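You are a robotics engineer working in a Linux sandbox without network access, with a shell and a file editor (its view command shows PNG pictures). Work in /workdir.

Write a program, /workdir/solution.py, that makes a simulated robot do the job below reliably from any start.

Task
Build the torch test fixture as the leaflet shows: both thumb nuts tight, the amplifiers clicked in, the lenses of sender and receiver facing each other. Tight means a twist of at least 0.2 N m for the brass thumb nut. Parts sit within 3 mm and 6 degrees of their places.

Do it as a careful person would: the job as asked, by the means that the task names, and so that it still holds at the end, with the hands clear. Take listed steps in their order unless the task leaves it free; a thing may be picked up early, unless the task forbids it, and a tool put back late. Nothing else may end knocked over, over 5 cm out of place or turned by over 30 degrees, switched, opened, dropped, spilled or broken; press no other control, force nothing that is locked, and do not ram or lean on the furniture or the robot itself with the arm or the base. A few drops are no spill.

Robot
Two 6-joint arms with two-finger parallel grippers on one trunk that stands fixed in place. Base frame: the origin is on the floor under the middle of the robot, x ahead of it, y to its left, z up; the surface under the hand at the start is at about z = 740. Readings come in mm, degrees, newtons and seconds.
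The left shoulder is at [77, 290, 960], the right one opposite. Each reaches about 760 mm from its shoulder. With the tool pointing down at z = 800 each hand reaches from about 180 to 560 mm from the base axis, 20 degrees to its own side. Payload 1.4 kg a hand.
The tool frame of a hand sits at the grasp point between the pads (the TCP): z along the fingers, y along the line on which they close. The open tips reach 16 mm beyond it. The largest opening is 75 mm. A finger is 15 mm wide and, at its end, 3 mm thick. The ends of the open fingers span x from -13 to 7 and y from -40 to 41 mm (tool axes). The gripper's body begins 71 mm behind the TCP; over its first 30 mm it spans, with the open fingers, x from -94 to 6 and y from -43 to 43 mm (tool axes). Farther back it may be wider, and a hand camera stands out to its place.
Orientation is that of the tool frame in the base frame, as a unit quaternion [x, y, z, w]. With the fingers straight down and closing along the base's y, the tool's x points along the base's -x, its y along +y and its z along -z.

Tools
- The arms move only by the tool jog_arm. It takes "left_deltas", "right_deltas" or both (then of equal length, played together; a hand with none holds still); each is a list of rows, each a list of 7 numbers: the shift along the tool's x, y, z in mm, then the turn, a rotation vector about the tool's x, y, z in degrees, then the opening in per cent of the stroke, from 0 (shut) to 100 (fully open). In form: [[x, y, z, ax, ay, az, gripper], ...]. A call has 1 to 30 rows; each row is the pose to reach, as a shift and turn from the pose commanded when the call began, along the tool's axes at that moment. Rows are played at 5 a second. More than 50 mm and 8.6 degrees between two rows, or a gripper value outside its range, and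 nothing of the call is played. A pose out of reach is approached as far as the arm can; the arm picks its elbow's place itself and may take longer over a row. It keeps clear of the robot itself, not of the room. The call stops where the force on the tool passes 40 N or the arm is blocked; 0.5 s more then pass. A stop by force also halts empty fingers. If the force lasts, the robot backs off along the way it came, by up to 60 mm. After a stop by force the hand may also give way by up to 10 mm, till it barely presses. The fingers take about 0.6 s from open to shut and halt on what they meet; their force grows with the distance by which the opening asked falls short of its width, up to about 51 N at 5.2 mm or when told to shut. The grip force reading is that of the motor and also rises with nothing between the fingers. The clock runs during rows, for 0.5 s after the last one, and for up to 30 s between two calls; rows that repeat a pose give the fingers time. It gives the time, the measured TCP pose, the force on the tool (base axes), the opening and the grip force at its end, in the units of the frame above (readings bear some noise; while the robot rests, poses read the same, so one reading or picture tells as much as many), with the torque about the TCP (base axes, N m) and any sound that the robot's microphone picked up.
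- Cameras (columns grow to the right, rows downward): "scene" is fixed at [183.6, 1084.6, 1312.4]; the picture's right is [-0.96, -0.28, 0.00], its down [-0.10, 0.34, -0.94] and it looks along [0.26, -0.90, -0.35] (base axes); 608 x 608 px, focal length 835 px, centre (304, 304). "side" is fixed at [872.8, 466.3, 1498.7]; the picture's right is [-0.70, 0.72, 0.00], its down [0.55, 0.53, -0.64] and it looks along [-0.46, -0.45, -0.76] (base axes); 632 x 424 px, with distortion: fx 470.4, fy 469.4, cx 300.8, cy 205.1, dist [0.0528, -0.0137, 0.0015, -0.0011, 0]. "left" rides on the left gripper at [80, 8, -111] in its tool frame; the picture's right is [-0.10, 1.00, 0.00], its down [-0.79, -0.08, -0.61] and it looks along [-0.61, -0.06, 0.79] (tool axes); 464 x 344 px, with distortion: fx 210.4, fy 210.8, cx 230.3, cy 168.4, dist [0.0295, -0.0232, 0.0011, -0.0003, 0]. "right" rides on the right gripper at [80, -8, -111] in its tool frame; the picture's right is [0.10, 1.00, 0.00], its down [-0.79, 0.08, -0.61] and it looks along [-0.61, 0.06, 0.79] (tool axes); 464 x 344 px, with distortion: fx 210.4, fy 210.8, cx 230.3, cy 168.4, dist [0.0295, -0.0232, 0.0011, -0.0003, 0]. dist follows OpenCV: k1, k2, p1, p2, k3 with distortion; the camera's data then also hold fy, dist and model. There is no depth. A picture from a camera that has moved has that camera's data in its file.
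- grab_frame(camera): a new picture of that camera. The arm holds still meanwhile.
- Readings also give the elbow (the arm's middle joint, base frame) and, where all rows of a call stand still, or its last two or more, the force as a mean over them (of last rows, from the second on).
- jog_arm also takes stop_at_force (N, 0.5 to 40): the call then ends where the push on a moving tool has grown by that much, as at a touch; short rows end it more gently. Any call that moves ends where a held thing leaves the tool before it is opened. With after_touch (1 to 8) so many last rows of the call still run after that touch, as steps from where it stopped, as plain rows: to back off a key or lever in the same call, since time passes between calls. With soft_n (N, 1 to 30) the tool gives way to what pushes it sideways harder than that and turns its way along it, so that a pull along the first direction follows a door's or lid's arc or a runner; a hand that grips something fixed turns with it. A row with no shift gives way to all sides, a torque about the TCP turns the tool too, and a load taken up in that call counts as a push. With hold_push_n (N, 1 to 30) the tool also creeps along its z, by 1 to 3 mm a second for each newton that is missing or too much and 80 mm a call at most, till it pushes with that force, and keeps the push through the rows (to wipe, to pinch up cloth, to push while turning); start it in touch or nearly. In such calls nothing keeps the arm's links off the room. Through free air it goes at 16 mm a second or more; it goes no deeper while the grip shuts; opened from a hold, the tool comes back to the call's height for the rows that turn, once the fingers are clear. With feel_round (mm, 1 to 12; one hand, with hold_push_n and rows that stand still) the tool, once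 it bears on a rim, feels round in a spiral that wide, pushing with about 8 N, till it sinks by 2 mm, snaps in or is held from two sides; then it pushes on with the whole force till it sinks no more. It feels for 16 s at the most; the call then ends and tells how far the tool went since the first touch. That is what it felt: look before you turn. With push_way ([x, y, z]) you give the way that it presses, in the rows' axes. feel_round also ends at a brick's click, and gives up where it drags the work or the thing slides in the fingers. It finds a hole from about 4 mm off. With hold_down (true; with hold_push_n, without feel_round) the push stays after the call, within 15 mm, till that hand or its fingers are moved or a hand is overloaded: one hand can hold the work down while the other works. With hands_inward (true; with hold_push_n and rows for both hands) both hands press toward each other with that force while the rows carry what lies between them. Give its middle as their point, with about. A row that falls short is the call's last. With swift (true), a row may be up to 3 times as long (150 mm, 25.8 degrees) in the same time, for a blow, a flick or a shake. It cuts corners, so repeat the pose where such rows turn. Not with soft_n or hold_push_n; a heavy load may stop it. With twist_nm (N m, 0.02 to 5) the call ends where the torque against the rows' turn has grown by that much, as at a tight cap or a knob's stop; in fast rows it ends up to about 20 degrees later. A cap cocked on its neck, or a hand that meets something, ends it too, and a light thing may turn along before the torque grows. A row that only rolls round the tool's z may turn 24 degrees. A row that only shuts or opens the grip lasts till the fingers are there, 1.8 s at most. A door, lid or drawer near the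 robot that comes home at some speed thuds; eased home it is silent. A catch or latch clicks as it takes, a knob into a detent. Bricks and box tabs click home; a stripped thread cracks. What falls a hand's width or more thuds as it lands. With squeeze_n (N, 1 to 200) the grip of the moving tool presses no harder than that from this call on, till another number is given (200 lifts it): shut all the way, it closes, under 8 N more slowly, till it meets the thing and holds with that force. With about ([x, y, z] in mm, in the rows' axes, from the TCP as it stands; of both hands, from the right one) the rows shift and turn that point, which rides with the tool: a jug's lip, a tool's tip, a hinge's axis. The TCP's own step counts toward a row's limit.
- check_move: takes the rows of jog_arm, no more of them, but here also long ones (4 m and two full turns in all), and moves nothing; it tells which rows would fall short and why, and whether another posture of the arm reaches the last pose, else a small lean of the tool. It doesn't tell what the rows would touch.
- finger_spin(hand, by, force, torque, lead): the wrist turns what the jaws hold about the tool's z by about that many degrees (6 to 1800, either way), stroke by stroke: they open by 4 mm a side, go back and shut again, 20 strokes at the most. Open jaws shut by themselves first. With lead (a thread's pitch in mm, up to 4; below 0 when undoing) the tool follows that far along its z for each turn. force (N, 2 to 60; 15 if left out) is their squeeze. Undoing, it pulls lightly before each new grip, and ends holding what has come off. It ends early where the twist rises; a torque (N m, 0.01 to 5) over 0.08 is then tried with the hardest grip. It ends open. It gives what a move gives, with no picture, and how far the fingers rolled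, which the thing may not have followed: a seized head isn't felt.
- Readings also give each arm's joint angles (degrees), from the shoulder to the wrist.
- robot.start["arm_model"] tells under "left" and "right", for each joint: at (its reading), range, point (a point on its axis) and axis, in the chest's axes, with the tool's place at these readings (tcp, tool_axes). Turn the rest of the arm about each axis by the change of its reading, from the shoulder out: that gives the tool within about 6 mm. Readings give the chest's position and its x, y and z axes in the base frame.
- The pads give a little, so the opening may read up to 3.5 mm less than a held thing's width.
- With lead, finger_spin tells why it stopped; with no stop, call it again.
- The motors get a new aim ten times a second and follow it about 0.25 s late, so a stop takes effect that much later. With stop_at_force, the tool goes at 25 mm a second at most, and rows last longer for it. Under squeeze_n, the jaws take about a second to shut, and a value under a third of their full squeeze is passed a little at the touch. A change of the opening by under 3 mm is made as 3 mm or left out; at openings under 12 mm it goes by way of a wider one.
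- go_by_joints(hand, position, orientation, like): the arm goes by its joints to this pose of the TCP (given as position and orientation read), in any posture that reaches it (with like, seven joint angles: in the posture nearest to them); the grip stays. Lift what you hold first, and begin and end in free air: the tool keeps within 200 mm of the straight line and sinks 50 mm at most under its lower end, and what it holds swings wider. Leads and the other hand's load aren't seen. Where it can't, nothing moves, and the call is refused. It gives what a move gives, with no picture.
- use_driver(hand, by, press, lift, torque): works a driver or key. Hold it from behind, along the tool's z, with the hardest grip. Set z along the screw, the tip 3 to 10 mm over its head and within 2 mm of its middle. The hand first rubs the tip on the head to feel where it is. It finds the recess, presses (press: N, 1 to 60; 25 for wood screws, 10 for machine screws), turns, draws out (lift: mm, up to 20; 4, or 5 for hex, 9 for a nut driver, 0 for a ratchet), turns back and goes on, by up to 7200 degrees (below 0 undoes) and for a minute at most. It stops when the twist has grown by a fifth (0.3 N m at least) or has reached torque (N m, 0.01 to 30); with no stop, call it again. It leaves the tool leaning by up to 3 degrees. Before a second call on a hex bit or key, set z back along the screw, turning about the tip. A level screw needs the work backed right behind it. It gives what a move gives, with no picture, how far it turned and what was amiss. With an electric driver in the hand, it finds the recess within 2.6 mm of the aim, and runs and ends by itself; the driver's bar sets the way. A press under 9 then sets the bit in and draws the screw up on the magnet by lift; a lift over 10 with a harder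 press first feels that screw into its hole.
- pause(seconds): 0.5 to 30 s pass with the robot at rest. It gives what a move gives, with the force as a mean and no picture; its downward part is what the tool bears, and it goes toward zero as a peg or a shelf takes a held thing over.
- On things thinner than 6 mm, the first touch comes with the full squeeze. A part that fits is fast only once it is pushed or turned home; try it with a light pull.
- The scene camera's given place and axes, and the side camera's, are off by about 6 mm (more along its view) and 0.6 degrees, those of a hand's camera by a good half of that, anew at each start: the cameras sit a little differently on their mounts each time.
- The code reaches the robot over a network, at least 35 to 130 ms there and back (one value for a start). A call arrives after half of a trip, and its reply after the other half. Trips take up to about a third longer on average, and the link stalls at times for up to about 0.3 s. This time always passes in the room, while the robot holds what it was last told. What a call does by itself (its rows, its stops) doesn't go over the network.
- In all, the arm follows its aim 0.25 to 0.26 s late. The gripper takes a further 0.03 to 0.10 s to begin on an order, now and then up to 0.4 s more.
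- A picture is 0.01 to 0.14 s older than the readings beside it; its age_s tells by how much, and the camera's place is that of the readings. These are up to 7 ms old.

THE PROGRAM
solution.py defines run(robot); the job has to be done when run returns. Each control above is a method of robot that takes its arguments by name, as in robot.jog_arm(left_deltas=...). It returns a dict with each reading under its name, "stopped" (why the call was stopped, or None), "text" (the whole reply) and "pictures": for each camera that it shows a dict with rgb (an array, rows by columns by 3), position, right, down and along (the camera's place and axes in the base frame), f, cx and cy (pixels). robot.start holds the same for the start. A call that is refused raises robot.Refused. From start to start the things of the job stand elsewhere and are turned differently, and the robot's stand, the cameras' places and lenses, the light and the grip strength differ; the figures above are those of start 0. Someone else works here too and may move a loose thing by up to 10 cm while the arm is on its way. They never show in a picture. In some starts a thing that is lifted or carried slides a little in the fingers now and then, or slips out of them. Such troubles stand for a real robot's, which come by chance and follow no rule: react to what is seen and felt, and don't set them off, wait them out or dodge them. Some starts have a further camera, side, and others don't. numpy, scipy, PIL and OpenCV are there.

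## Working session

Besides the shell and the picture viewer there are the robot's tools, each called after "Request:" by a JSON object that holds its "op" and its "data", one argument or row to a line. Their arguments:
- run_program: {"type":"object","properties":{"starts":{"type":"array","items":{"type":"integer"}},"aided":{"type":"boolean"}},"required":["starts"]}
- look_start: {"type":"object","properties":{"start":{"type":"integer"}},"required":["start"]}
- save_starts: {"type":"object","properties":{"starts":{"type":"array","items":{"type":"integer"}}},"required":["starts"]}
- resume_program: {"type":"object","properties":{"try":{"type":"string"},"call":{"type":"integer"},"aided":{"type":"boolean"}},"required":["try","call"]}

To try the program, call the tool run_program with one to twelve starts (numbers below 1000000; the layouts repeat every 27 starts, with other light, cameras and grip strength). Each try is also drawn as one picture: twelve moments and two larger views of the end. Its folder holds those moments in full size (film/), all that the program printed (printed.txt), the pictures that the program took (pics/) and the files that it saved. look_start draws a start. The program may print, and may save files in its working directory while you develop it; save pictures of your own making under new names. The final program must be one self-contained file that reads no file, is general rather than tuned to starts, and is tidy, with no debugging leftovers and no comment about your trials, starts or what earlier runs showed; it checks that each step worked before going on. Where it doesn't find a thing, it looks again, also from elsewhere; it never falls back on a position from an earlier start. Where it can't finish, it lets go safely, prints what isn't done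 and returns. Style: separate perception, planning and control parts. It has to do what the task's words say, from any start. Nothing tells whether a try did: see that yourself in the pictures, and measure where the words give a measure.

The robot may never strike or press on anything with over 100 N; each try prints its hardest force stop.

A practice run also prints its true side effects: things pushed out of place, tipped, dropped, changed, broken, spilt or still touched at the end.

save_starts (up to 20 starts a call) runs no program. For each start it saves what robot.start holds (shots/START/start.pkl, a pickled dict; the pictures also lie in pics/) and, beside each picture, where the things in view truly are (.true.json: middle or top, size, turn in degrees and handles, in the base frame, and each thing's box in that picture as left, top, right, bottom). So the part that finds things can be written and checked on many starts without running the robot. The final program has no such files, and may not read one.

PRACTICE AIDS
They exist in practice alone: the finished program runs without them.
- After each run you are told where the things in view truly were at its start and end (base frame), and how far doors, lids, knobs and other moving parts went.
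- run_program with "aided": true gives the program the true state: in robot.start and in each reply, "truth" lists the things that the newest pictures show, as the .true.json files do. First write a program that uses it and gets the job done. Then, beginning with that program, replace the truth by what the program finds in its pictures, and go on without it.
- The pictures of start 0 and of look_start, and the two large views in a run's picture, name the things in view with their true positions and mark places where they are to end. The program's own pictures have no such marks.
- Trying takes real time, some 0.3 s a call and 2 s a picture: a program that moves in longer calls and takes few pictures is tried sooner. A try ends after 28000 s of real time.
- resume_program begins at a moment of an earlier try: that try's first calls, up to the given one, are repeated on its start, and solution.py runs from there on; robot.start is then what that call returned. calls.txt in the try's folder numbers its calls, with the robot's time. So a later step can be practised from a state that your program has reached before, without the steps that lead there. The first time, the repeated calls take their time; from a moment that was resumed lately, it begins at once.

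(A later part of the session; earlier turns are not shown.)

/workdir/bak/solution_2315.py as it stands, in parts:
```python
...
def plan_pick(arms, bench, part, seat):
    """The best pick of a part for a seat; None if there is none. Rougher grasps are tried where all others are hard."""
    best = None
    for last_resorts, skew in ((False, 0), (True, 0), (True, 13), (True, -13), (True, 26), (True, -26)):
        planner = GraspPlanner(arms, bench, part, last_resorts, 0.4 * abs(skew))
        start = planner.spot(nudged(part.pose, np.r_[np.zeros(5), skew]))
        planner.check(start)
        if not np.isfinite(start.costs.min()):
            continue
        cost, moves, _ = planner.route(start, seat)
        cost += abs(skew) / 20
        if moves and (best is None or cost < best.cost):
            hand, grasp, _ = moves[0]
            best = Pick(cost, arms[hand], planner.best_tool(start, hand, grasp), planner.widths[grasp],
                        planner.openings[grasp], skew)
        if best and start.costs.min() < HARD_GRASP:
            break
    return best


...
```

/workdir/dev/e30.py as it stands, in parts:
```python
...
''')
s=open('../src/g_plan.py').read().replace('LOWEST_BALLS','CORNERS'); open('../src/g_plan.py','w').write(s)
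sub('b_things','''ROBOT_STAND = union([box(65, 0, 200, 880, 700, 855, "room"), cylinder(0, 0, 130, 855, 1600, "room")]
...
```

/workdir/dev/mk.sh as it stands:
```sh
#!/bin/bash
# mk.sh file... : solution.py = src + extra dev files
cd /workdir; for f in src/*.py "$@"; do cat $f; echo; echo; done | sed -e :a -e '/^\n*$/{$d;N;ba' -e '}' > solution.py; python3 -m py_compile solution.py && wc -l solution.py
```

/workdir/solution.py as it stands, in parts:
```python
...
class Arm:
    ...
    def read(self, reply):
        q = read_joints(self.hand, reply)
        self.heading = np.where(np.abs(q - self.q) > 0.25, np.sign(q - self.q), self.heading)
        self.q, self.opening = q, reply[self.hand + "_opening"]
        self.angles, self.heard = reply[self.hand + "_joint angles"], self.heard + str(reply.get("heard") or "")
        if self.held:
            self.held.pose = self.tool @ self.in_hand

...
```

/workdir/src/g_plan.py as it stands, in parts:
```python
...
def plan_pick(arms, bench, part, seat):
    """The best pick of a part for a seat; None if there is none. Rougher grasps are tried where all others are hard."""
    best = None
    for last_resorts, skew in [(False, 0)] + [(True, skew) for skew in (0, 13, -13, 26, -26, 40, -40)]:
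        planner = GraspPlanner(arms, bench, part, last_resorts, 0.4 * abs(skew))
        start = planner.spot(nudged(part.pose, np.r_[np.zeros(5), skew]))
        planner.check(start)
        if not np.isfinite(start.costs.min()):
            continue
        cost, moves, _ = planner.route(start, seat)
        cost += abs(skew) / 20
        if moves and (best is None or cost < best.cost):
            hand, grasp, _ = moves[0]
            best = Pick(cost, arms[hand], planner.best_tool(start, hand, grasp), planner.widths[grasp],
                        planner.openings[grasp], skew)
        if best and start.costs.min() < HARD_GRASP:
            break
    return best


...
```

View /workdir/v/lf.png

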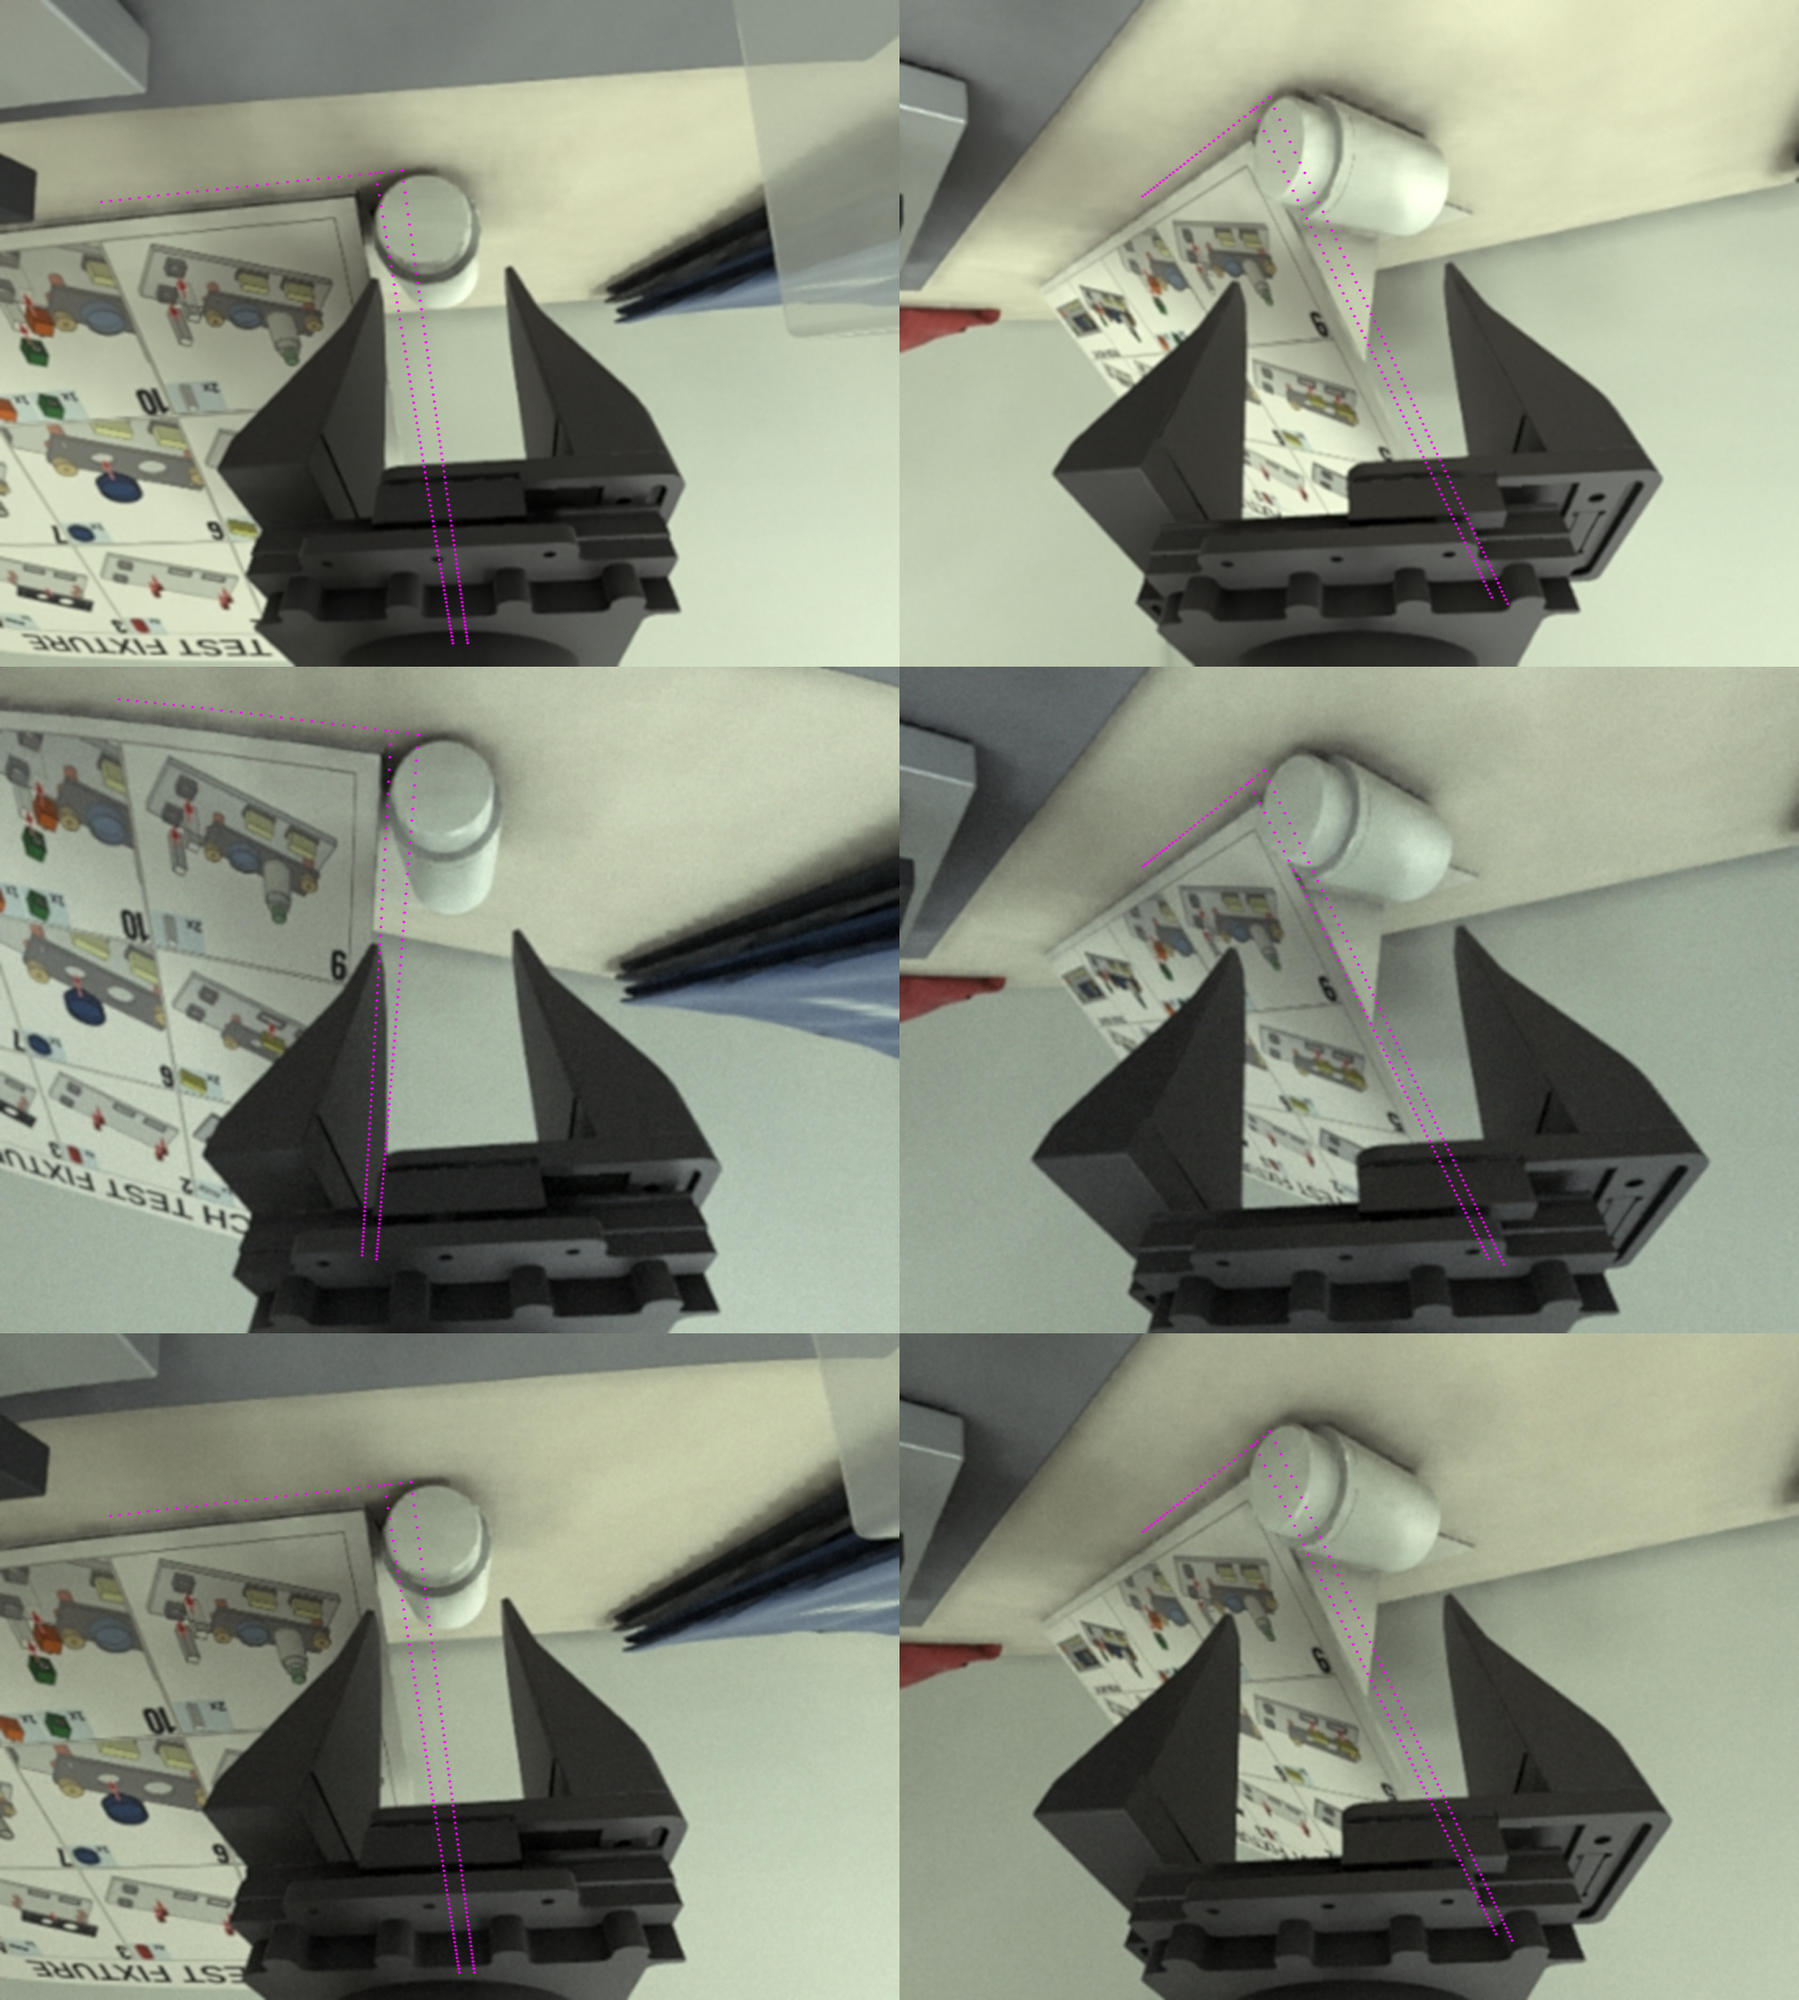

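```bash
cd /workdir && cp bak/src_2315/b_things.py src/b_things.py && python3 - <<'E'
def sub(f,a,b):
    s=open(f).read(); assert s.count(a)==1,(f,a,s.count(a)); open(f,'w').write(s.replace(a,b))
sub('src/g_plan.py','''    for last_resorts, skew in [(False, 0)] + [(True, skew) for skew in (0, 13, -13, 26, -26, 40, -40)]:
''','''    for last_resorts, skew in ((False, 0), (True, 0), (True, 13), (True, -13), (True, 26), (True, -26)):
''')
E
dev/mk.sh; awk 'length>120' solution.py; diff bak/solution_2315.py solution.py; cp solution.py bak/solution_0030.py; cp -r src bak/src_0030
```

```text
2783 solution.py
1563a1564
> HEEL, HEEL_ROOM = np.array([(-94.0, -43, -71), (-94, 43, -71)]), 14.0
1808a1810,1816
> def plan_landing(arm, home):
>     """The tool pose that lays the held part down, leaned back a little if the gripper's heel would land first."""
>     point = arm.in_hand[:3, 3]
>     tools = home @ inverse(arm.in_hand) @ pose(point, about(1, -np.arange(0, 13, 2))) @ pose(-point)
>     return tools[np.argmax(np.minimum(apply(tools, HEEL)[..., 2].min(1), MAT_TOP + HEEL_ROOM))]
> 
> 
2324c2332
< SEAT_PLAY = 0.7
---
> SEAT_PLAY, HIGHEST_RELEASE = 0.7, 8.0
2328,2329c2336,2338
< PROVING, FINAL = Stroke(FULL_SQUEEZE, 50, 3, 0.27), Stroke(FULL_SQUEEZE, 34, 2, 0.45)
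< TIGHTENING = (SEATING, PROVING, FINAL)
---
> PROVING, FIRM = Stroke(FULL_SQUEEZE, 50, 3, 0.27), Stroke(FULL_SQUEEZE, 34, 2, 0.45)
> FINAL = Stroke(FULL_SQUEEZE, 7, 1, 0.6)
> TIGHTENING = (SEATING, PROVING, FIRM, FINAL)
2436,2437c2445,2451
<             if self.carry(arm, home, seat.travel if is_seat else 0):
<                 return self.fit(arm, seat, inverse(goal) @ home) if is_seat else self.set_down(arm, home)
---
>             has_arrived = self.carry(arm, home, seat.travel if is_seat else 0)
>             if has_arrived and is_seat:
>                 self.fit(arm, seat, inverse(goal) @ home)
>             elif has_arrived:
>                 self.set_down(arm, home)
>             if not arm.held:
>                 return
2441,2449c2455,2466
<         home = plan_rest(self.bench, arm)
<         if home is None:
<             raise Trouble(f"there is no room to put the {arm.held.kind.name} down")
<         self.carry(arm, home, 0)
<         self.set_down(arm, home)
< 
<     def set_down(self, arm, home):
<         part, point = arm.held, arm.in_hand[:3, 3]
<         tool = home @ inverse(arm.in_hand)
---
>         for is_last_try in (False, False, True):
>             home = plan_rest(self.bench, arm)
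>             if home is None:
>                 raise Trouble(f"there is no room to put the {arm.held.kind.name} down")
>             self.carry(arm, home, 0)
>             self.set_down(arm, home, is_last_try)
>             if not arm.held:
>                 return
> 
>     def set_down(self, arm, home, is_last_try=False):
>         """Leaves the held part at a rest, but keeps hold of it if something stops the hand well above that."""
>         part, point, tool = arm.held, arm.in_hand[:3, 3], plan_landing(arm, home)
2454a2472,2476
>         posture = arm.q
>         if arm.error(tool, point)[2] < -HIGHEST_RELEASE and not is_last_try:
>             arm.mishaps.append(posture)
>             self.place.withdraw(arm)
>             return
2460a2483,2484
>         if not is_near(part.kind, home, part.pose, 25, 30):
>             arm.mishaps.append(posture)
2606c2630,2631
<                 nut.fastened, turned, stalls = manner is FINAL, turned + angle, (stalls + 1) * resists
---
>                 nut.fastened, turned = manner is FINAL, turned + angle
>                 stalls = stalls + 1 if resists or manner is FIRM else 0
```

Request:
{"op": "run_program", "data": {
  "starts": [351,353,354,359,360,362,363,366,368,369,373,375]
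}}

```text
start 351: the program ran to its end; ended at 2433 s after 1266 calls; force stops 0; side effects: none; picture: runs/039_start351/film.png
truly, at the start (base frame, mm): buffer middle [475.0, -172.0, 758.0], turned -26.0 degrees; buffer middle [463.0, -105.0, 758.0], turned 111.0 degrees; buffer middle [583.0, 230.0, 758.0], turned -21.0 degrees; buffer middle [405.0, 197.0, 758.0], turned -108.0 degrees; nest plate middle [410.0, -40.0, 764.0], turned -90.0 degrees; barrel holder middle [599.0, 159.0, 784.0], turned -32.0 degrees; head nest middle [410.0, 103.0, 762.0], turned -90.0 degrees; setting gauge middle [542.0, -214.0, 794.0], turned -109.0 degrees; acrylic post middle [415.0, -225.0, 781.0], turned -173.0 degrees; beam sender middle [662.0, -249.0, 752.0], turned 175.0 degrees; acrylic post middle [457.0, -377.0, 749.0], turned 99.0 degrees; beam receiver middle [622.0, -357.0, 753.0], turned 152.0 degrees; brass thumb nut middle [337.0, 176.0, 753.0], turned -92.0 degrees; brass thumb nut middle [500.0, 160.0, 757.0], turned 118.0 degrees; fibre amplifier middle [414.0, -338.0, 753.0], turned 130.0 degrees; fibre amplifier middle [372.0, -345.0, 752.0], turned -71.0 degrees
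truly, at the end (base frame, mm): buffer middle [559.0, -76.0, 772.0], turned -31.0 degrees; buffer middle [559.0, 75.0, 772.0], turned -38.0 degrees; buffer middle [593.0, 75.0, 772.0], turned -103.0 degrees; nest plate middle [576.0, -1.0, 786.0], turned -90.0 degrees; barrel holder middle [575.0, 27.0, 814.0], turned -62.0 degrees; head nest middle [575.0, -29.0, 792.0], turned -131.0 degrees; setting gauge middle [575.0, 27.0, 841.0], turned -86.0 degrees; acrylic post middle [593.0, -140.0, 795.0], turned -180.0 degrees; beam sender middle [530.0, -140.0, 829.0], turned -90.0 degrees; acrylic post middle [527.0, -140.0, 795.0], turned 90.0 degrees; beam receiver middle [590.0, -140.0, 829.0], turned 90.0 degrees; brass thumb nut middle [593.0, -75.0, 799.0], turned 104.0 degrees; brass thumb nut middle [559.0, 75.0, 799.0], turned 46.0 degrees; fibre amplifier middle [518.0, 45.0, 776.0], turned 91.0 degrees; fibre amplifier middle [518.0, -25.0, 776.0], turned 90.0 degrees; teal work t-shirt middle [483.0, 457.0, 770.0], its own corners (two of the hem, then the upper outer ends) [[423.0, 456.0, 741.0], [500.0, 519.0, 746.0], [555.0, 555.0, 741.0], [382.0, 495.0, 741.0]], the middle of its top edge [572.0, 553.0, 745.0], 19% lying open
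Trying again: the brass thumb nut is not where it was
Trying again: the fingers do not get down to the part
The fixture is built.

start 353: the program ran to its end; ended at 2681 s after 1447 calls; force stops 2, the hardest at 40 N; side effects: none; picture: runs/039_start353/film.png
truly, at the start (base frame, mm): buffer middle [245.0, 6.0, 750.0], turned -133.0 degrees; buffer middle [371.0, -120.0, 758.0], turned 108.0 degrees; buffer middle [252.0, -79.0, 750.0], turned -70.0 degrees; buffer middle [448.0, 93.0, 758.0], turned -89.0 degrees; nest plate middle [310.0, -90.0, 764.0], turned -90.0 degrees; barrel holder middle [618.0, 167.0, 761.0], turned -90.0 degrees; head nest middle [354.0, 50.0, 762.0], turned -93.0 degrees; setting gauge middle [338.0, -282.0, 794.0], turned 2.0 degrees; acrylic post middle [376.0, -184.0, 781.0], turned 91.0 degrees; beam sender middle [418.0, -277.0, 761.0], turned 96.0 degrees; acrylic post middle [289.0, -319.0, 781.0], turned -111.0 degrees; beam receiver middle [435.0, -393.0, 758.0], turned 13.0 degrees; brass thumb nut middle [561.0, -135.0, 753.0], turned 83.0 degrees; brass thumb nut middle [400.0, 210.0, 753.0], turned 11.0 degrees; fibre amplifier middle [558.0, -264.0, 751.0], turned -76.0 degrees; fibre amplifier middle [247.0, -276.0, 751.0], turned 98.0 degrees
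truly, at the end (base frame, mm): buffer middle [460.0, 24.0, 772.0], turned -82.0 degrees; buffer middle [460.0, -127.0, 772.0], turned 106.0 degrees; buffer middle [495.0, 24.0, 772.0], turned -96.0 degrees; nest plate middle [477.0, -52.0, 786.0], turned -90.0 degrees; barrel holder middle [477.0, -24.0, 814.0], turned -149.0 degrees; head nest middle [477.0, -80.0, 792.0], turned -34.0 degrees; setting gauge middle [476.0, -24.0, 841.0], turned 31.0 degrees; acrylic post middle [428.0, -191.0, 795.0], turned 89.0 degrees; beam sender middle [431.0, -192.0, 829.0], turned -91.0 degrees; acrylic post middle [494.0, -191.0, 795.0], turned -90.0 degrees; beam receiver middle [490.0, -191.0, 829.0], turned 90.0 degrees; brass thumb nut middle [494.0, -126.0, 799.0], turned 21.0 degrees; brass thumb nut middle [461.0, 24.0, 799.0], turned 149.0 degrees; fibre amplifier middle [419.0, -76.0, 776.0], turned 90.0 degrees; fibre amplifier middle [420.0, -6.0, 776.0], turned 90.0 degrees; teal work t-shirt middle [383.0, 407.0, 770.0], its own corners (two of the hem, then the upper outer ends) [[323.0, 406.0, 741.0], [400.0, 469.0, 746.0], [455.0, 505.0, 741.0], [282.0, 445.0, 741.0]], the middle of its top edge [472.0, 503.0, 745.0], 19% lying open
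Trying again: stopped in row 20 (left hand): the force on the tool passed its limit at 40 N (the readings are from after the stop); the commanded pose is now the measured one
Trying again: stopped in row 22 (left hand): the force on the tool passed its limit at 40 N (the readings are from after the stop); the commanded pose is now the measured one
Trying again: stopped in row 7 (left hand): the held thing left the tool; the commanded pose is now the measured one
The fixture is built.

start 354: the program ran to its end; ended at 1849 s after 982 calls; force stops 0; side effects: none; picture: runs/039_start354/film.png
truly, at the start (base frame, mm): buffer middle [603.0, -27.0, 750.0], turned 107.0 degrees; buffer middle [394.0, 215.0, 758.0], turned 89.0 degrees; buffer middle [433.0, 143.0, 758.0], turned -59.0 degrees; buffer middle [298.0, 167.0, 750.0], turned -47.0 degrees; nest plate middle [360.0, -40.0, 764.0], turned -90.0 degrees; barrel holder middle [575.0, 224.0, 784.0], turned 92.0 degrees; head nest middle [312.0, 102.0, 762.0], turned 28.0 degrees; setting gauge middle [325.0, -179.0, 794.0], turned -21.0 degrees; acrylic post middle [576.0, -328.0, 781.0], turned 140.0 degrees; beam sender middle [387.0, -326.0, 761.0], turned -3.0 degrees; acrylic post middle [427.0, -282.0, 781.0], turned 28.0 degrees; beam receiver middle [533.0, -262.0, 761.0], turned 0.0 degrees; brass thumb nut middle [404.0, 98.0, 757.0], turned -169.0 degrees; brass thumb nut middle [502.0, 242.0, 757.0], turned -121.0 degrees; fibre amplifier middle [304.0, -272.0, 754.0], turned -163.0 degrees; fibre amplifier middle [487.0, -306.0, 755.0], turned 156.0 degrees
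truly, at the end (base frame, mm): buffer middle [509.0, 75.0, 772.0], turned 99.0 degrees; buffer middle [543.0, 75.0, 772.0], turned -60.0 degrees; buffer middle [509.0, -75.0, 772.0], turned -81.0 degrees; nest plate middle [526.0, -1.0, 786.0], turned -90.0 degrees; barrel holder middle [526.0, 28.0, 814.0], turned 62.0 degrees; head nest middle [526.0, -29.0, 792.0], turned 37.0 degrees; setting gauge middle [526.0, 28.0, 841.0], turned 10.0 degrees; acrylic post middle [477.0, -140.0, 795.0], turned -180.0 degrees; beam sender middle [481.0, -140.0, 829.0], turned -90.0 degrees; acrylic post middle [543.0, -140.0, 795.0], turned 0.0 degrees; beam receiver middle [540.0, -140.0, 829.0], turned 90.0 degrees; brass thumb nut middle [510.0, 75.0, 799.0], turned 133.0 degrees; brass thumb nut middle [543.0, -75.0, 799.0], turned 176.0 degrees; fibre amplifier middle [468.0, -25.0, 776.0], turned -90.0 degrees; fibre amplifier middle [469.0, 45.0, 776.0], turned -90.0 degrees; teal work t-shirt middle [433.0, 457.0, 770.0], its own corners (two of the hem, then the upper outer ends) [[373.0, 456.0, 741.0], [450.0, 519.0, 746.0], [505.0, 555.0, 741.0], [332.0, 495.0, 741.0]], the middle of its top edge [522.0, 553.0, 745.0], 19% lying open
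The fixture is built.

start 359: the program ran to its end; ended at 2168 s after 1150 calls; force stops 0; side effects: none; picture: runs/039_start359/film.png
truly, at the start (base frame, mm): buffer middle [422.0, 92.0, 758.0], turned 81.0 degrees; buffer middle [502.0, 223.0, 758.0], turned 85.0 degrees; buffer middle [503.0, 310.0, 750.0], turned -15.0 degrees; buffer middle [424.0, 261.0, 758.0], turned -177.0 degrees; nest plate middle [360.0, 10.0, 764.0], turned -90.0 degrees; barrel holder middle [577.0, 277.0, 784.0], turned -44.0 degrees; head nest middle [360.0, 153.0, 762.0], turned -90.0 degrees; setting gauge middle [654.0, -361.0, 757.0], turned -94.0 degrees; acrylic post middle [640.0, -76.0, 749.0], turned 96.0 degrees; beam sender middle [348.0, -305.0, 752.0], turned 102.0 degrees; acrylic post middle [357.0, -168.0, 781.0], turned 40.0 degrees; beam receiver middle [481.0, -191.0, 761.0], turned -151.0 degrees; brass thumb nut middle [424.0, 46.0, 757.0], turned -147.0 degrees; brass thumb nut middle [392.0, 221.0, 757.0], turned 126.0 degrees; fibre amplifier middle [420.0, -279.0, 755.0], turned 166.0 degrees; fibre amplifier middle [298.0, 150.0, 752.0], turned -68.0 degrees
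truly, at the end (base frame, mm): buffer middle [509.0, -25.0, 772.0], turned 44.0 degrees; buffer middle [543.0, 125.0, 772.0], turned 86.0 degrees; buffer middle [509.0, 125.0, 772.0], turned -174.0 degrees; nest plate middle [526.0, 50.0, 786.0], turned -90.0 degrees; barrel holder middle [526.0, 79.0, 814.0], turned -88.0 degrees; head nest middle [525.0, 23.0, 792.0], turned -86.0 degrees; setting gauge middle [525.0, 79.0, 841.0], turned -155.0 degrees; acrylic post middle [477.0, -89.0, 795.0], turned 0.0 degrees; beam sender middle [481.0, -89.0, 829.0], turned -90.0 degrees; acrylic post middle [543.0, -90.0, 795.0], turned 0.0 degrees; beam receiver middle [539.0, -90.0, 829.0], turned 90.0 degrees; brass thumb nut middle [543.0, -25.0, 799.0], turned -169.0 degrees; brass thumb nut middle [509.0, 125.0, 799.0], turned 65.0 degrees; fibre amplifier middle [468.0, 95.0, 776.0], turned 90.0 degrees; fibre amplifier middle [468.0, 25.0, 776.0], turned 90.0 degrees; teal work t-shirt middle [433.0, 507.0, 770.0], its own corners (two of the hem, then the upper outer ends) [[373.0, 506.0, 741.0], [450.0, 570.0, 746.0], [505.0, 605.0, 741.0], [332.0, 545.0, 741.0]], the middle of its top edge [522.0, 603.0, 745.0], 19% lying open
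Trying again: the fingers did not close on the beam sender as they should
The fixture is built.

start 360: the program ran to its end; ended at 2225 s after 1169 calls; force stops 0; side effects: none; picture: runs/039_start360/film.png
truly, at the start (base frame, mm): buffer middle [294.0, 244.0, 747.0], turned 91.0 degrees; buffer middle [299.0, 327.0, 750.0], turned 20.0 degrees; buffer middle [428.0, 41.0, 758.0], turned 109.0 degrees; buffer middle [578.0, 251.0, 758.0], turned 142.0 degrees; nest plate middle [360.0, 60.0, 764.0], turned -90.0 degrees; barrel holder middle [522.0, 335.0, 784.0], turned -72.0 degrees; head nest middle [521.0, 251.0, 762.0], turned -69.0 degrees; setting gauge middle [426.0, -199.0, 794.0], turned 50.0 degrees; acrylic post middle [411.0, -8.0, 781.0], turned 179.0 degrees; beam sender middle [371.0, -113.0, 761.0], turned -46.0 degrees; acrylic post middle [532.0, -103.0, 781.0], turned -1.0 degrees; beam receiver middle [613.0, -117.0, 753.0], turned -166.0 degrees; brass thumb nut middle [394.0, 221.0, 757.0], turned -25.0 degrees; brass thumb nut middle [627.0, 114.0, 749.0], turned 106.0 degrees; fibre amplifier middle [295.0, 128.0, 751.0], turned 79.0 degrees; fibre amplifier middle [294.0, 33.0, 751.0], turned -75.0 degrees
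truly, at the end (base frame, mm): buffer middle [543.0, 25.0, 772.0], turned -69.0 degrees; buffer middle [509.0, 175.0, 772.0], turned 17.0 degrees; buffer middle [543.0, 175.0, 772.0], turned 102.0 degrees; buffer middle [509.0, 25.0, 772.0], turned 140.0 degrees; nest plate middle [526.0, 100.0, 786.0], turned -90.0 degrees; barrel holder middle [525.0, 129.0, 814.0], turned -134.0 degrees; head nest middle [525.0, 73.0, 792.0], turned -93.0 degrees; setting gauge middle [525.0, 129.0, 841.0], turned 81.0 degrees; acrylic post middle [477.0, -40.0, 795.0], turned -180.0 degrees; beam sender middle [480.0, -39.0, 829.0], turned -89.0 degrees; acrylic post middle [543.0, -40.0, 795.0], turned 0.0 degrees; beam receiver middle [539.0, -40.0, 829.0], turned 91.0 degrees; brass thumb nut middle [509.0, 175.0, 799.0], turned -88.0 degrees; brass thumb nut middle [543.0, 25.0, 799.0], turned 169.0 degrees; fibre amplifier middle [468.0, 75.0, 776.0], turned 89.0 degrees; fibre amplifier middle [468.0, 145.0, 776.0], turned 90.0 degrees
Trying again: the brass thumb nut does not sit in its place
The fixture is built.

start 362: the program ran to its end; ended at 2069 s after 1088 calls; force stops 0; side effects: none; picture: runs/039_start362/film.png
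truly, at the start (base frame, mm): buffer middle [356.0, 292.0, 758.0], turned 25.0 degrees; buffer middle [370.0, 143.0, 758.0], turned 14.0 degrees; buffer middle [530.0, 234.0, 758.0], turned -143.0 degrees; buffer middle [418.0, 336.0, 758.0], turned -122.0 degrees; nest plate middle [310.0, 60.0, 764.0], turned -90.0 degrees; barrel holder middle [503.0, 327.0, 784.0], turned 96.0 degrees; head nest middle [249.0, -77.0, 758.0], turned -169.0 degrees; setting gauge middle [436.0, -135.0, 794.0], turned 129.0 degrees; acrylic post middle [247.0, -157.0, 773.0], turned -4.0 degrees; beam sender middle [562.0, -136.0, 753.0], turned -103.0 degrees; acrylic post middle [386.0, -168.0, 781.0], turned -124.0 degrees; beam receiver middle [243.0, -8.0, 757.0], turned 147.0 degrees; brass thumb nut middle [246.0, 272.0, 749.0], turned -58.0 degrees; brass thumb nut middle [466.0, 267.0, 757.0], turned 116.0 degrees; fibre amplifier middle [524.0, -218.0, 755.0], turned 62.0 degrees; fibre amplifier middle [320.0, -247.0, 752.0], turned 131.0 degrees
truly, at the end (base frame, mm): buffer middle [459.0, 25.0, 772.0], turned -105.0 degrees; buffer middle [493.0, 175.0, 772.0], turned 56.0 degrees; buffer middle [459.0, 176.0, 772.0], turned -162.0 degrees; nest plate middle [476.0, 100.0, 786.0], turned -90.0 degrees; barrel holder middle [476.0, 128.0, 814.0], turned 27.0 degrees; head nest middle [476.0, 72.0, 792.0], turned -90.0 degrees; setting gauge middle [476.0, 128.0, 841.0], turned 167.0 degrees; acrylic post middle [427.0, -40.0, 795.0], turned -89.0 degrees; beam sender middle [431.0, -39.0, 829.0], turned -89.0 degrees; acrylic post middle [493.0, -40.0, 795.0], turned 179.0 degrees; beam receiver middle [489.0, -40.0, 829.0], turned 90.0 degrees; brass thumb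 nut middle [493.0, 25.0, 799.0], turned -9.0 degrees; brass thumb nut middle [459.0, 175.0, 799.0], turned 85.0 degrees; fibre amplifier middle [418.0, 145.0, 776.0], turned -90.0 degrees; fibre amplifier middle [418.0, 75.0, 776.0], turned -90.0 degrees; red work t-shirt middle [430.0, -438.0, 764.0], its own corners (two of the hem, then the upper outer ends) [[628.0, -430.0, 742.0], [505.0, -403.0, 742.0], [489.0, -342.0, 756.0], [620.0, -532.0, 741.0]], the middle of its top edge [436.0, -404.0, 741.0], 20% lying open
Trying again: a move fell short
The fixture is built.

start 363: the program ran to its end; ended at 2367 s after 1267 calls; force stops 0; side effects: none; picture: runs/039_start363/film.png
truly, at the start (base frame, mm): buffer middle [407.0, 313.0, 758.0], turned 151.0 degrees; buffer middle [348.0, 194.0, 750.0], turned 114.0 degrees; buffer middle [348.0, -3.0, 750.0], turned 0.0 degrees; buffer middle [476.0, 264.0, 758.0], turned 158.0 degrees; nest plate middle [410.0, 60.0, 764.0], turned -90.0 degrees; barrel holder middle [723.0, 239.0, 761.0], turned 92.0 degrees; head nest middle [410.0, 203.0, 762.0], turned -90.0 degrees; setting gauge middle [375.0, -87.0, 794.0], turned -105.0 degrees; acrylic post middle [653.0, 131.0, 773.0], turned 180.0 degrees; beam sender middle [341.0, -170.0, 756.0], turned 130.0 degrees; acrylic post middle [487.0, -109.0, 781.0], turned -37.0 degrees; beam receiver middle [534.0, -247.0, 757.0], turned 126.0 degrees; brass thumb nut middle [351.0, 353.0, 750.0], turned -134.0 degrees; brass thumb nut middle [612.0, 358.0, 752.0], turned 166.0 degrees; fibre amplifier middle [468.0, 22.0, 755.0], turned 91.0 degrees; fibre amplifier middle [489.0, -196.0, 755.0], turned 92.0 degrees
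truly, at the end (base frame, mm): buffer middle [559.0, 25.0, 772.0], turned 111.0 degrees; buffer middle [559.0, 175.0, 772.0], turned 93.0 degrees; buffer middle [593.0, 24.0, 772.0], turned -2.0 degrees; buffer middle [593.0, 175.0, 772.0], turned 147.0 degrees; nest plate middle [576.0, 99.0, 786.0], turned -90.0 degrees; barrel holder middle [576.0, 127.0, 814.0], turned 38.0 degrees; head nest middle [576.0, 72.0, 792.0], turned -75.0 degrees; setting gauge middle [575.0, 127.0, 841.0], turned -74.0 degrees; acrylic post middle [527.0, -40.0, 795.0], turned -179.0 degrees; beam sender middle [530.0, -40.0, 829.0], turned -88.0 degrees; acrylic post middle [593.0, -41.0, 795.0], turned -90.0 degrees; beam receiver middle [590.0, -40.0, 829.0], turned 90.0 degrees; brass thumb nut middle [559.0, 175.0, 799.0], turned 59.0 degrees; brass thumb nut middle [593.0, 25.0, 799.0], turned 21.0 degrees; fibre amplifier middle [518.0, 145.0, 776.0], turned -90.0 degrees; fibre amplifier middle [518.0, 75.0, 776.0], turned 90.0 degrees
Trying again: the fingers did not close on the fibre amplifier as they should
The fixture is built.

start 366: the program ran to its end; ended at 2118 s after 1115 calls; force stops 0; side effects: none; picture: runs/039_start366/film.png
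truly, at the start (base frame, mm): buffer middle [406.0, 278.0, 758.0], turned -87.0 degrees; buffer middle [550.0, 231.0, 758.0], turned -173.0 degrees; buffer middle [419.0, 181.0, 758.0], turned -18.0 degrees; buffer middle [299.0, 171.0, 750.0], turned -37.0 degrees; nest plate middle [360.0, 10.0, 764.0], turned -90.0 degrees; barrel holder middle [663.0, 223.0, 761.0], turned 95.0 degrees; head nest middle [365.0, 198.0, 762.0], turned 83.0 degrees; setting gauge middle [376.0, -348.0, 756.0], turned 3.0 degrees; acrylic post middle [422.0, -181.0, 781.0], turned 173.0 degrees; beam sender middle [516.0, -300.0, 752.0], turned -102.0 degrees; acrylic post middle [296.0, -227.0, 773.0], turned -33.0 degrees; beam receiver middle [449.0, -254.0, 761.0], turned 127.0 degrees; brass thumb nut middle [487.0, 224.0, 757.0], turned -25.0 degrees; brass thumb nut middle [448.0, 273.0, 757.0], turned 141.0 degrees; fibre amplifier middle [336.0, -198.0, 755.0], turned -76.0 degrees; fibre amplifier middle [387.0, -103.0, 755.0], turned -163.0 degrees
truly, at the end (base frame, mm): buffer middle [509.0, 125.0, 772.0], turned -103.0 degrees; buffer middle [543.0, 125.0, 772.0], turned -6.0 degrees; buffer middle [509.0, -25.0, 772.0], turned -81.0 degrees; nest plate middle [526.0, 50.0, 786.0], turned -90.0 degrees; barrel holder middle [526.0, 77.0, 814.0], turned -28.0 degrees; head nest middle [525.0, 22.0, 792.0], turned 86.0 degrees; setting gauge middle [525.0, 77.0, 841.0], turned 58.0 degrees; acrylic post middle [543.0, -90.0, 795.0], turned -180.0 degrees; beam sender middle [481.0, -90.0, 829.0], turned -90.0 degrees; acrylic post middle [477.0, -90.0, 795.0], turned -90.0 degrees; beam receiver middle [540.0, -90.0, 829.0], turned 90.0 degrees; brass thumb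 nut middle [543.0, -25.0, 799.0], turned -87.0 degrees; brass thumb nut middle [509.0, 125.0, 799.0], turned 68.0 degrees; fibre amplifier middle [468.0, 95.0, 776.0], turned 90.0 degrees; fibre amplifier middle [468.0, 25.0, 776.0], turned 90.0 degrees; teal work t-shirt middle [433.0, 507.0, 770.0], its own corners (two of the hem, then the upper outer ends) [[373.0, 506.0, 741.0], [450.0, 570.0, 746.0], [505.0, 605.0, 741.0], [332.0, 545.0, 741.0]], the middle of its top edge [522.0, 603.0, 745.0], 19% lying open
The fixture is built.

start 368: the program ran to its end; ended at 2566 s after 1339 calls; force stops 0; side effects: none; picture: runs/039_start368/film.png
truly, at the start (base frame, mm): buffer middle [405.0, 259.0, 750.0], turned -115.0 degrees; buffer middle [487.0, 270.0, 747.0], turned -7.0 degrees; buffer middle [350.0, 246.0, 750.0], turned -3.0 degrees; buffer middle [463.0, 34.0, 758.0], turned 180.0 degrees; nest plate middle [410.0, -40.0, 764.0], turned -90.0 degrees; barrel holder middle [439.0, 183.0, 784.0], turned 16.0 degrees; head nest middle [439.0, 120.0, 762.0], turned -90.0 degrees; setting gauge middle [480.0, -251.0, 794.0], turned -52.0 degrees; acrylic post middle [568.0, -280.0, 781.0], turned 83.0 degrees; beam sender middle [343.0, -297.0, 752.0], turned 41.0 degrees; acrylic post middle [431.0, -216.0, 781.0], turned -45.0 degrees; beam receiver middle [325.0, -127.0, 752.0], turned -162.0 degrees; brass thumb nut middle [662.0, 132.0, 753.0], turned -106.0 degrees; brass thumb nut middle [555.0, 126.0, 757.0], turned -136.0 degrees; fibre amplifier middle [566.0, -339.0, 753.0], turned -153.0 degrees; fibre amplifier middle [653.0, 61.0, 752.0], turned 148.0 degrees
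truly, at the end (base frame, mm): buffer middle [559.0, 75.0, 772.0], turned -78.0 degrees; buffer middle [593.0, 75.0, 772.0], turned -6.0 degrees; buffer middle [559.0, -76.0, 772.0], turned 176.0 degrees; nest plate middle [576.0, 0.0, 786.0], turned -90.0 degrees; barrel holder middle [576.0, 27.0, 814.0], turned 1.0 degrees; head nest middle [576.0, -29.0, 792.0], turned -141.0 degrees; setting gauge middle [576.0, 27.0, 841.0], turned -30.0 degrees; acrylic post middle [593.0, -140.0, 795.0], turned 90.0 degrees; beam sender middle [530.0, -140.0, 829.0], turned -89.0 degrees; acrylic post middle [527.0, -140.0, 795.0], turned -89.0 degrees; beam receiver middle [589.0, -141.0, 829.0], turned 91.0 degrees; brass thumb nut middle [593.0, -75.0, 799.0], turned 177.0 degrees; brass thumb nut middle [559.0, 75.0, 799.0], turned -154.0 degrees; fibre amplifier middle [518.0, -25.0, 776.0], turned 90.0 degrees; fibre amplifier middle [518.0, 45.0, 776.0], turned 90.0 degrees; teal work t-shirt middle [483.0, 457.0, 770.0], its own corners (two of the hem, then the upper outer ends) [[423.0, 456.0, 741.0], [500.0, 519.0, 746.0], [555.0, 555.0, 741.0], [382.0, 495.0, 741.0]], the middle of its top edge [572.0, 553.0, 745.0], 19% lying open
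Trying again: the fingers do not get down to the part
The fixture is built.

start 369: the program ran to its end; ended at 2170 s after 1181 calls; force stops 0; side effects: none; picture: runs/039_start369/film.png
truly, at the start (base frame, mm): buffer middle [521.0, 318.0, 758.0], turned -144.0 degrees; buffer middle [342.0, 191.0, 750.0], turned -158.0 degrees; buffer middle [369.0, 421.0, 747.0], turned -6.0 degrees; buffer middle [407.0, 361.0, 758.0], turned 83.0 degrees; nest plate middle [410.0, 110.0, 764.0], turned -90.0 degrees; barrel holder middle [618.0, 378.0, 784.0], turned 162.0 degrees; head nest middle [517.0, 391.0, 762.0], turned 57.0 degrees; setting gauge middle [534.0, -246.0, 760.0], turned -178.0 degrees; acrylic post middle [396.0, -59.0, 781.0], turned 89.0 degrees; beam sender middle [469.0, 140.0, 761.0], turned 170.0 degrees; acrylic post middle [445.0, -88.0, 781.0], turned 43.0 degrees; beam receiver middle [367.0, -147.0, 761.0], turned -68.0 degrees; brass thumb nut middle [589.0, 294.0, 757.0], turned -178.0 degrees; brass thumb nut middle [449.0, 384.0, 757.0], turned 20.0 degrees; fibre amplifier middle [501.0, -141.0, 755.0], turned -173.0 degrees; fibre amplifier middle [515.0, -93.0, 755.0], turned 46.0 degrees
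truly, at the end (base frame, mm): buffer middle [559.0, 75.0, 772.0], turned -179.0 degrees; buffer middle [559.0, 225.0, 772.0], turned -161.0 degrees; buffer middle [593.0, 225.0, 772.0], turned 53.0 degrees; nest plate middle [575.0, 150.0, 786.0], turned -90.0 degrees; barrel holder middle [575.0, 178.0, 814.0], turned 135.0 degrees; head nest middle [575.0, 122.0, 792.0], turned 41.0 degrees; setting gauge middle [575.0, 179.0, 841.0], turned -152.0 degrees; acrylic post middle [593.0, 10.0, 795.0], turned -180.0 degrees; beam sender middle [530.0, 10.0, 829.0], turned -89.0 degrees; acrylic post middle [527.0, 10.0, 795.0], turned 90.0 degrees; beam receiver middle [589.0, 9.0, 829.0], turned 90.0 degrees; brass thumb nut middle [593.0, 75.0, 799.0], turned 115.0 degrees; brass thumb nut middle [559.0, 225.0, 799.0], turned -48.0 degrees; fibre amplifier middle [518.0, 125.0, 776.0], turned 90.0 degrees; fibre amplifier middle [518.0, 195.0, 776.0], turned -90.0 degrees
The fixture is built.

start 373: the program ran to its end; ended at 2120 s after 1119 calls; force stops 0; side effects: none; picture: runs/039_start373/film.png
truly, at the start (base frame, mm): buffer middle [557.0, 104.0, 747.0], turned 93.0 degrees; buffer middle [376.0, 99.0, 758.0], turned 91.0 degrees; buffer middle [555.0, -2.0, 747.0], turned 93.0 degrees; buffer middle [381.0, 316.0, 747.0], turned 175.0 degrees; nest plate middle [310.0, 10.0, 764.0], turned -90.0 degrees; barrel holder middle [284.0, 267.0, 784.0], turned -34.0 degrees; head nest middle [310.0, 153.0, 762.0], turned -90.0 degrees; setting gauge middle [398.0, -232.0, 794.0], turned 152.0 degrees; acrylic post middle [374.0, 33.0, 781.0], turned 38.0 degrees; beam sender middle [281.0, -128.0, 761.0], turned 148.0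 degrees; acrylic post middle [531.0, -293.0, 773.0], turned -32.0 degrees; beam receiver middle [409.0, -160.0, 761.0], turned -135.0 degrees; brass thumb nut middle [460.0, 295.0, 757.0], turned -12.0 degrees; brass thumb nut middle [470.0, 214.0, 757.0], turned -139.0 degrees; fibre amplifier middle [256.0, -256.0, 754.0], turned -52.0 degrees; fibre amplifier middle [555.0, -127.0, 752.0], turned 132.0 degrees
truly, at the end (base frame, mm): buffer middle [459.0, 125.0, 772.0], turned -173.0 degrees; buffer middle [459.0, -25.0, 772.0], turned 69.0 degrees; buffer middle [493.0, 125.0, 772.0], turned 143.0 degrees; nest plate middle [477.0, 50.0, 786.0], turned -90.0 degrees; barrel holder middle [476.0, 77.0, 814.0], turned 48.0 degrees; head nest middle [477.0, 21.0, 792.0], turned 11.0 degrees; setting gauge middle [476.0, 77.0, 841.0], turned -174.0 degrees; acrylic post middle [427.0, -90.0, 795.0], turned -90.0 degrees; beam sender middle [430.0, -90.0, 829.0], turned -90.0 degrees; acrylic post middle [493.0, -90.0, 795.0], turned 1.0 degrees; beam receiver middle [489.0, -89.0, 829.0], turned 91.0 degrees; brass thumb nut middle [459.0, 125.0, 799.0], turned -89.0 degrees; brass thumb nut middle [493.0, -25.0, 799.0], turned 176.0 degrees; fibre amplifier middle [418.0, 25.0, 776.0], turned -90.0 degrees; fibre amplifier middle [418.0, 95.0, 776.0], turned 90.0 degrees; teal work t-shirt middle [383.0, 507.0, 770.0], its own corners (two of the hem, then the upper outer ends) [[323.0, 506.0, 741.0], [400.0, 569.0, 746.0], [455.0, 605.0, 741.0], [282.0, 545.0, 741.0]], the middle of its top edge [472.0, 603.0, 745.0], 19% lying open
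Trying again: stopped in row 5 (left hand): the held thing left the tool; the commanded pose is now the measured one
The fixture is built.

start 375: the program ran to its end; ended at 2166 s after 1118 calls; force stops 0; side effects: none; picture: runs/039_start375/film.png
truly, at the start (base frame, mm): buffer middle [202.0, 111.0, 750.0], turned -118.0 degrees; buffer middle [322.0, 155.0, 758.0], turned -152.0 degrees; buffer middle [503.0, 21.0, 750.0], turned 23.0 degrees; buffer middle [220.0, 326.0, 758.0], turned -92.0 degrees; nest plate middle [260.0, 60.0, 764.0], turned -90.0 degrees; barrel holder middle [307.0, 348.0, 784.0], turned -38.0 degrees; head nest middle [260.0, 203.0, 762.0], turned -90.0 degrees; setting gauge middle [304.0, -165.0, 794.0], turned -40.0 degrees; acrylic post middle [252.0, -244.0, 773.0], turned -42.0 degrees; beam sender middle [185.0, -18.0, 753.0], turned 61.0 degrees; acrylic post middle [321.0, -23.0, 781.0], turned 157.0 degrees; beam receiver middle [389.0, -154.0, 761.0], turned -170.0 degrees; brass thumb nut middle [398.0, 245.0, 757.0], turned -180.0 degrees; brass thumb nut middle [509.0, 329.0, 753.0], turned -84.0 degrees; fibre amplifier middle [201.0, -82.0, 753.0], turned 161.0 degrees; fibre amplifier middle [351.0, -237.0, 753.0], turned -79.0 degrees
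truly, at the end (base frame, mm): buffer middle [409.0, 176.0, 772.0], turned 12.0 degrees; buffer middle [443.0, 175.0, 772.0], turned 178.0 degrees; nest plate middle [426.0, 100.0, 786.0], turned -90.0 degrees; barrel holder middle [426.0, 128.0, 814.0], turned -129.0 degrees; head nest middle [426.0, 72.0, 792.0], turned -146.0 degrees; setting gauge middle [426.0, 128.0, 841.0], turned -3.0 degrees; acrylic post middle [377.0, -39.0, 795.0], turned 0.0 degrees; beam sender middle [380.0, -39.0, 829.0], turned -90.0 degrees; acrylic post middle [443.0, -39.0, 795.0], turned 89.0 degrees; beam receiver middle [439.0, -39.0, 829.0], turned 90.0 degrees; brass thumb nut middle [409.0, 175.0, 799.0], turned 134.0 degrees; brass thumb nut middle [443.0, 25.0, 799.0], turned 178.0 degrees; fibre amplifier middle [368.0, 146.0, 776.0], turned -90.0 degrees; fibre amplifier middle [368.0, 76.0, 776.0], turned -89.0 degrees; red work t-shirt middle [380.0, -438.0, 764.0], its own corners (two of the hem, then the upper outer ends) [[578.0, -430.0, 742.0], [455.0, -403.0, 742.0], [439.0, -342.0, 756.0], [570.0, -532.0, 741.0]], the middle of its top edge [386.0, -404.0, 741.0], 20% lying open; teal work t-shirt middle [333.0, 557.0, 770.0], its own corners (two of the hem, then the upper outer ends) [[273.0, 556.0, 741.0], [350.0, 619.0, 746.0], [405.0, 655.0, 741.0], [232.0, 595.0, 741.0]], the middle of its top edge [422.0, 653.0, 745.0], 19% lying open
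Trying again: the beam receiver is not where it was
The fixture is built.
```

```bash
cd /workdir && cat dev/endsheet.py && python3 dev/endsheet.py 039; ls runs/039_start375 runs/039_start375/film; cat runs/039_start353/printed.txt; grep -n -v "jog_arm$" runs/039_start353/calls.txt | grep -v grab_frame | grep -v pause | head -30
```

```text
import glob,sys,json,numpy as np,cv2
run=sys.argv[1]
tiles=[]
for d in sorted(glob.glob(f'runs/{run}_start*')):
    f=sorted(glob.glob(d+'/film/*.png'))[-1]
    im=cv2.imread(f)
    h,w=im.shape[:2]
    t=cv2.resize(im[int(h*.33):int(h*.85),int(w*.12):int(w*.78)],(500,394),interpolation=cv2.INTER_CUBIC)
    cv2.putText(t,d[-3:],(5,25),0,0.8,(0,0,255),2); tiles.append(t)
while len(tiles)%4: tiles.append(tiles[0]*0)
cv2.imwrite('v/ends.png',np.vstack([np.hstack(tiles[i:i+4]) for i in range(0,len(tiles),4)]))
runs/039_start375:
calls.txt
film
film.png
pics
printed.txt
solution.py

runs/039_start375/film:
00_0s.png
01_513s.png
02_865s.png
03_1278s.png
04_1513s.png
05_1645s.png
06_1720s.png
07_1806s.png
08_1976s.png
09_2094s.png
10_2145s.png
11_2166s.png
Trying again: stopped in row 20 (left hand): the force on the tool passed its limit at 40 N (the readings are from after the stop); the commanded pose is now the measured one
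Trying again: stopped in row 22 (left hand): the force on the tool passed its limit at 40 N (the readings are from after the stop); the commanded pose is now the measured one
Trying again: stopped in row 7 (left hand): the held thing left the tool; the commanded pose is now the measured one
The fixture is built.
1:1 0.8 s go_by_joints
3:3 5.2 s go_by_joints
421:421 859.1 s go_by_joints
426:426 867.6 s go_by_joints
432:432 877.5 s go_by_joints
458:458 912.6 s go_by_joints
621:621 1263.5 s go_by_joints
628:628 1274.9 s go_by_joints
635:635 1289.3 s go_by_joints
693:693 1398.8 s go_by_joints
1053:1053 1989.7 s go_by_joints
1057:1057 1997.7 s go_by_joints
1062:1062 2007.1 s go_by_joints
1075:1075 2029.5 s go_by_joints
1082:1082 2053.6 s go_by_joints
1086:1086 2067.8 s go_by_joints
1099:1099 2091.5 s go_by_joints
1103:1103 2099.5 s go_by_joints
1107:1107 2107.3 s go_by_joints
1120:1120 2130.7 s go_by_joints
1124:1124 2138.6 s go_by_joints
1128:1128 2146.4 s go_by_joints
1172:1172 2241.3 s go_by_joints
1251:1251 2367.9 s go_by_joints
```

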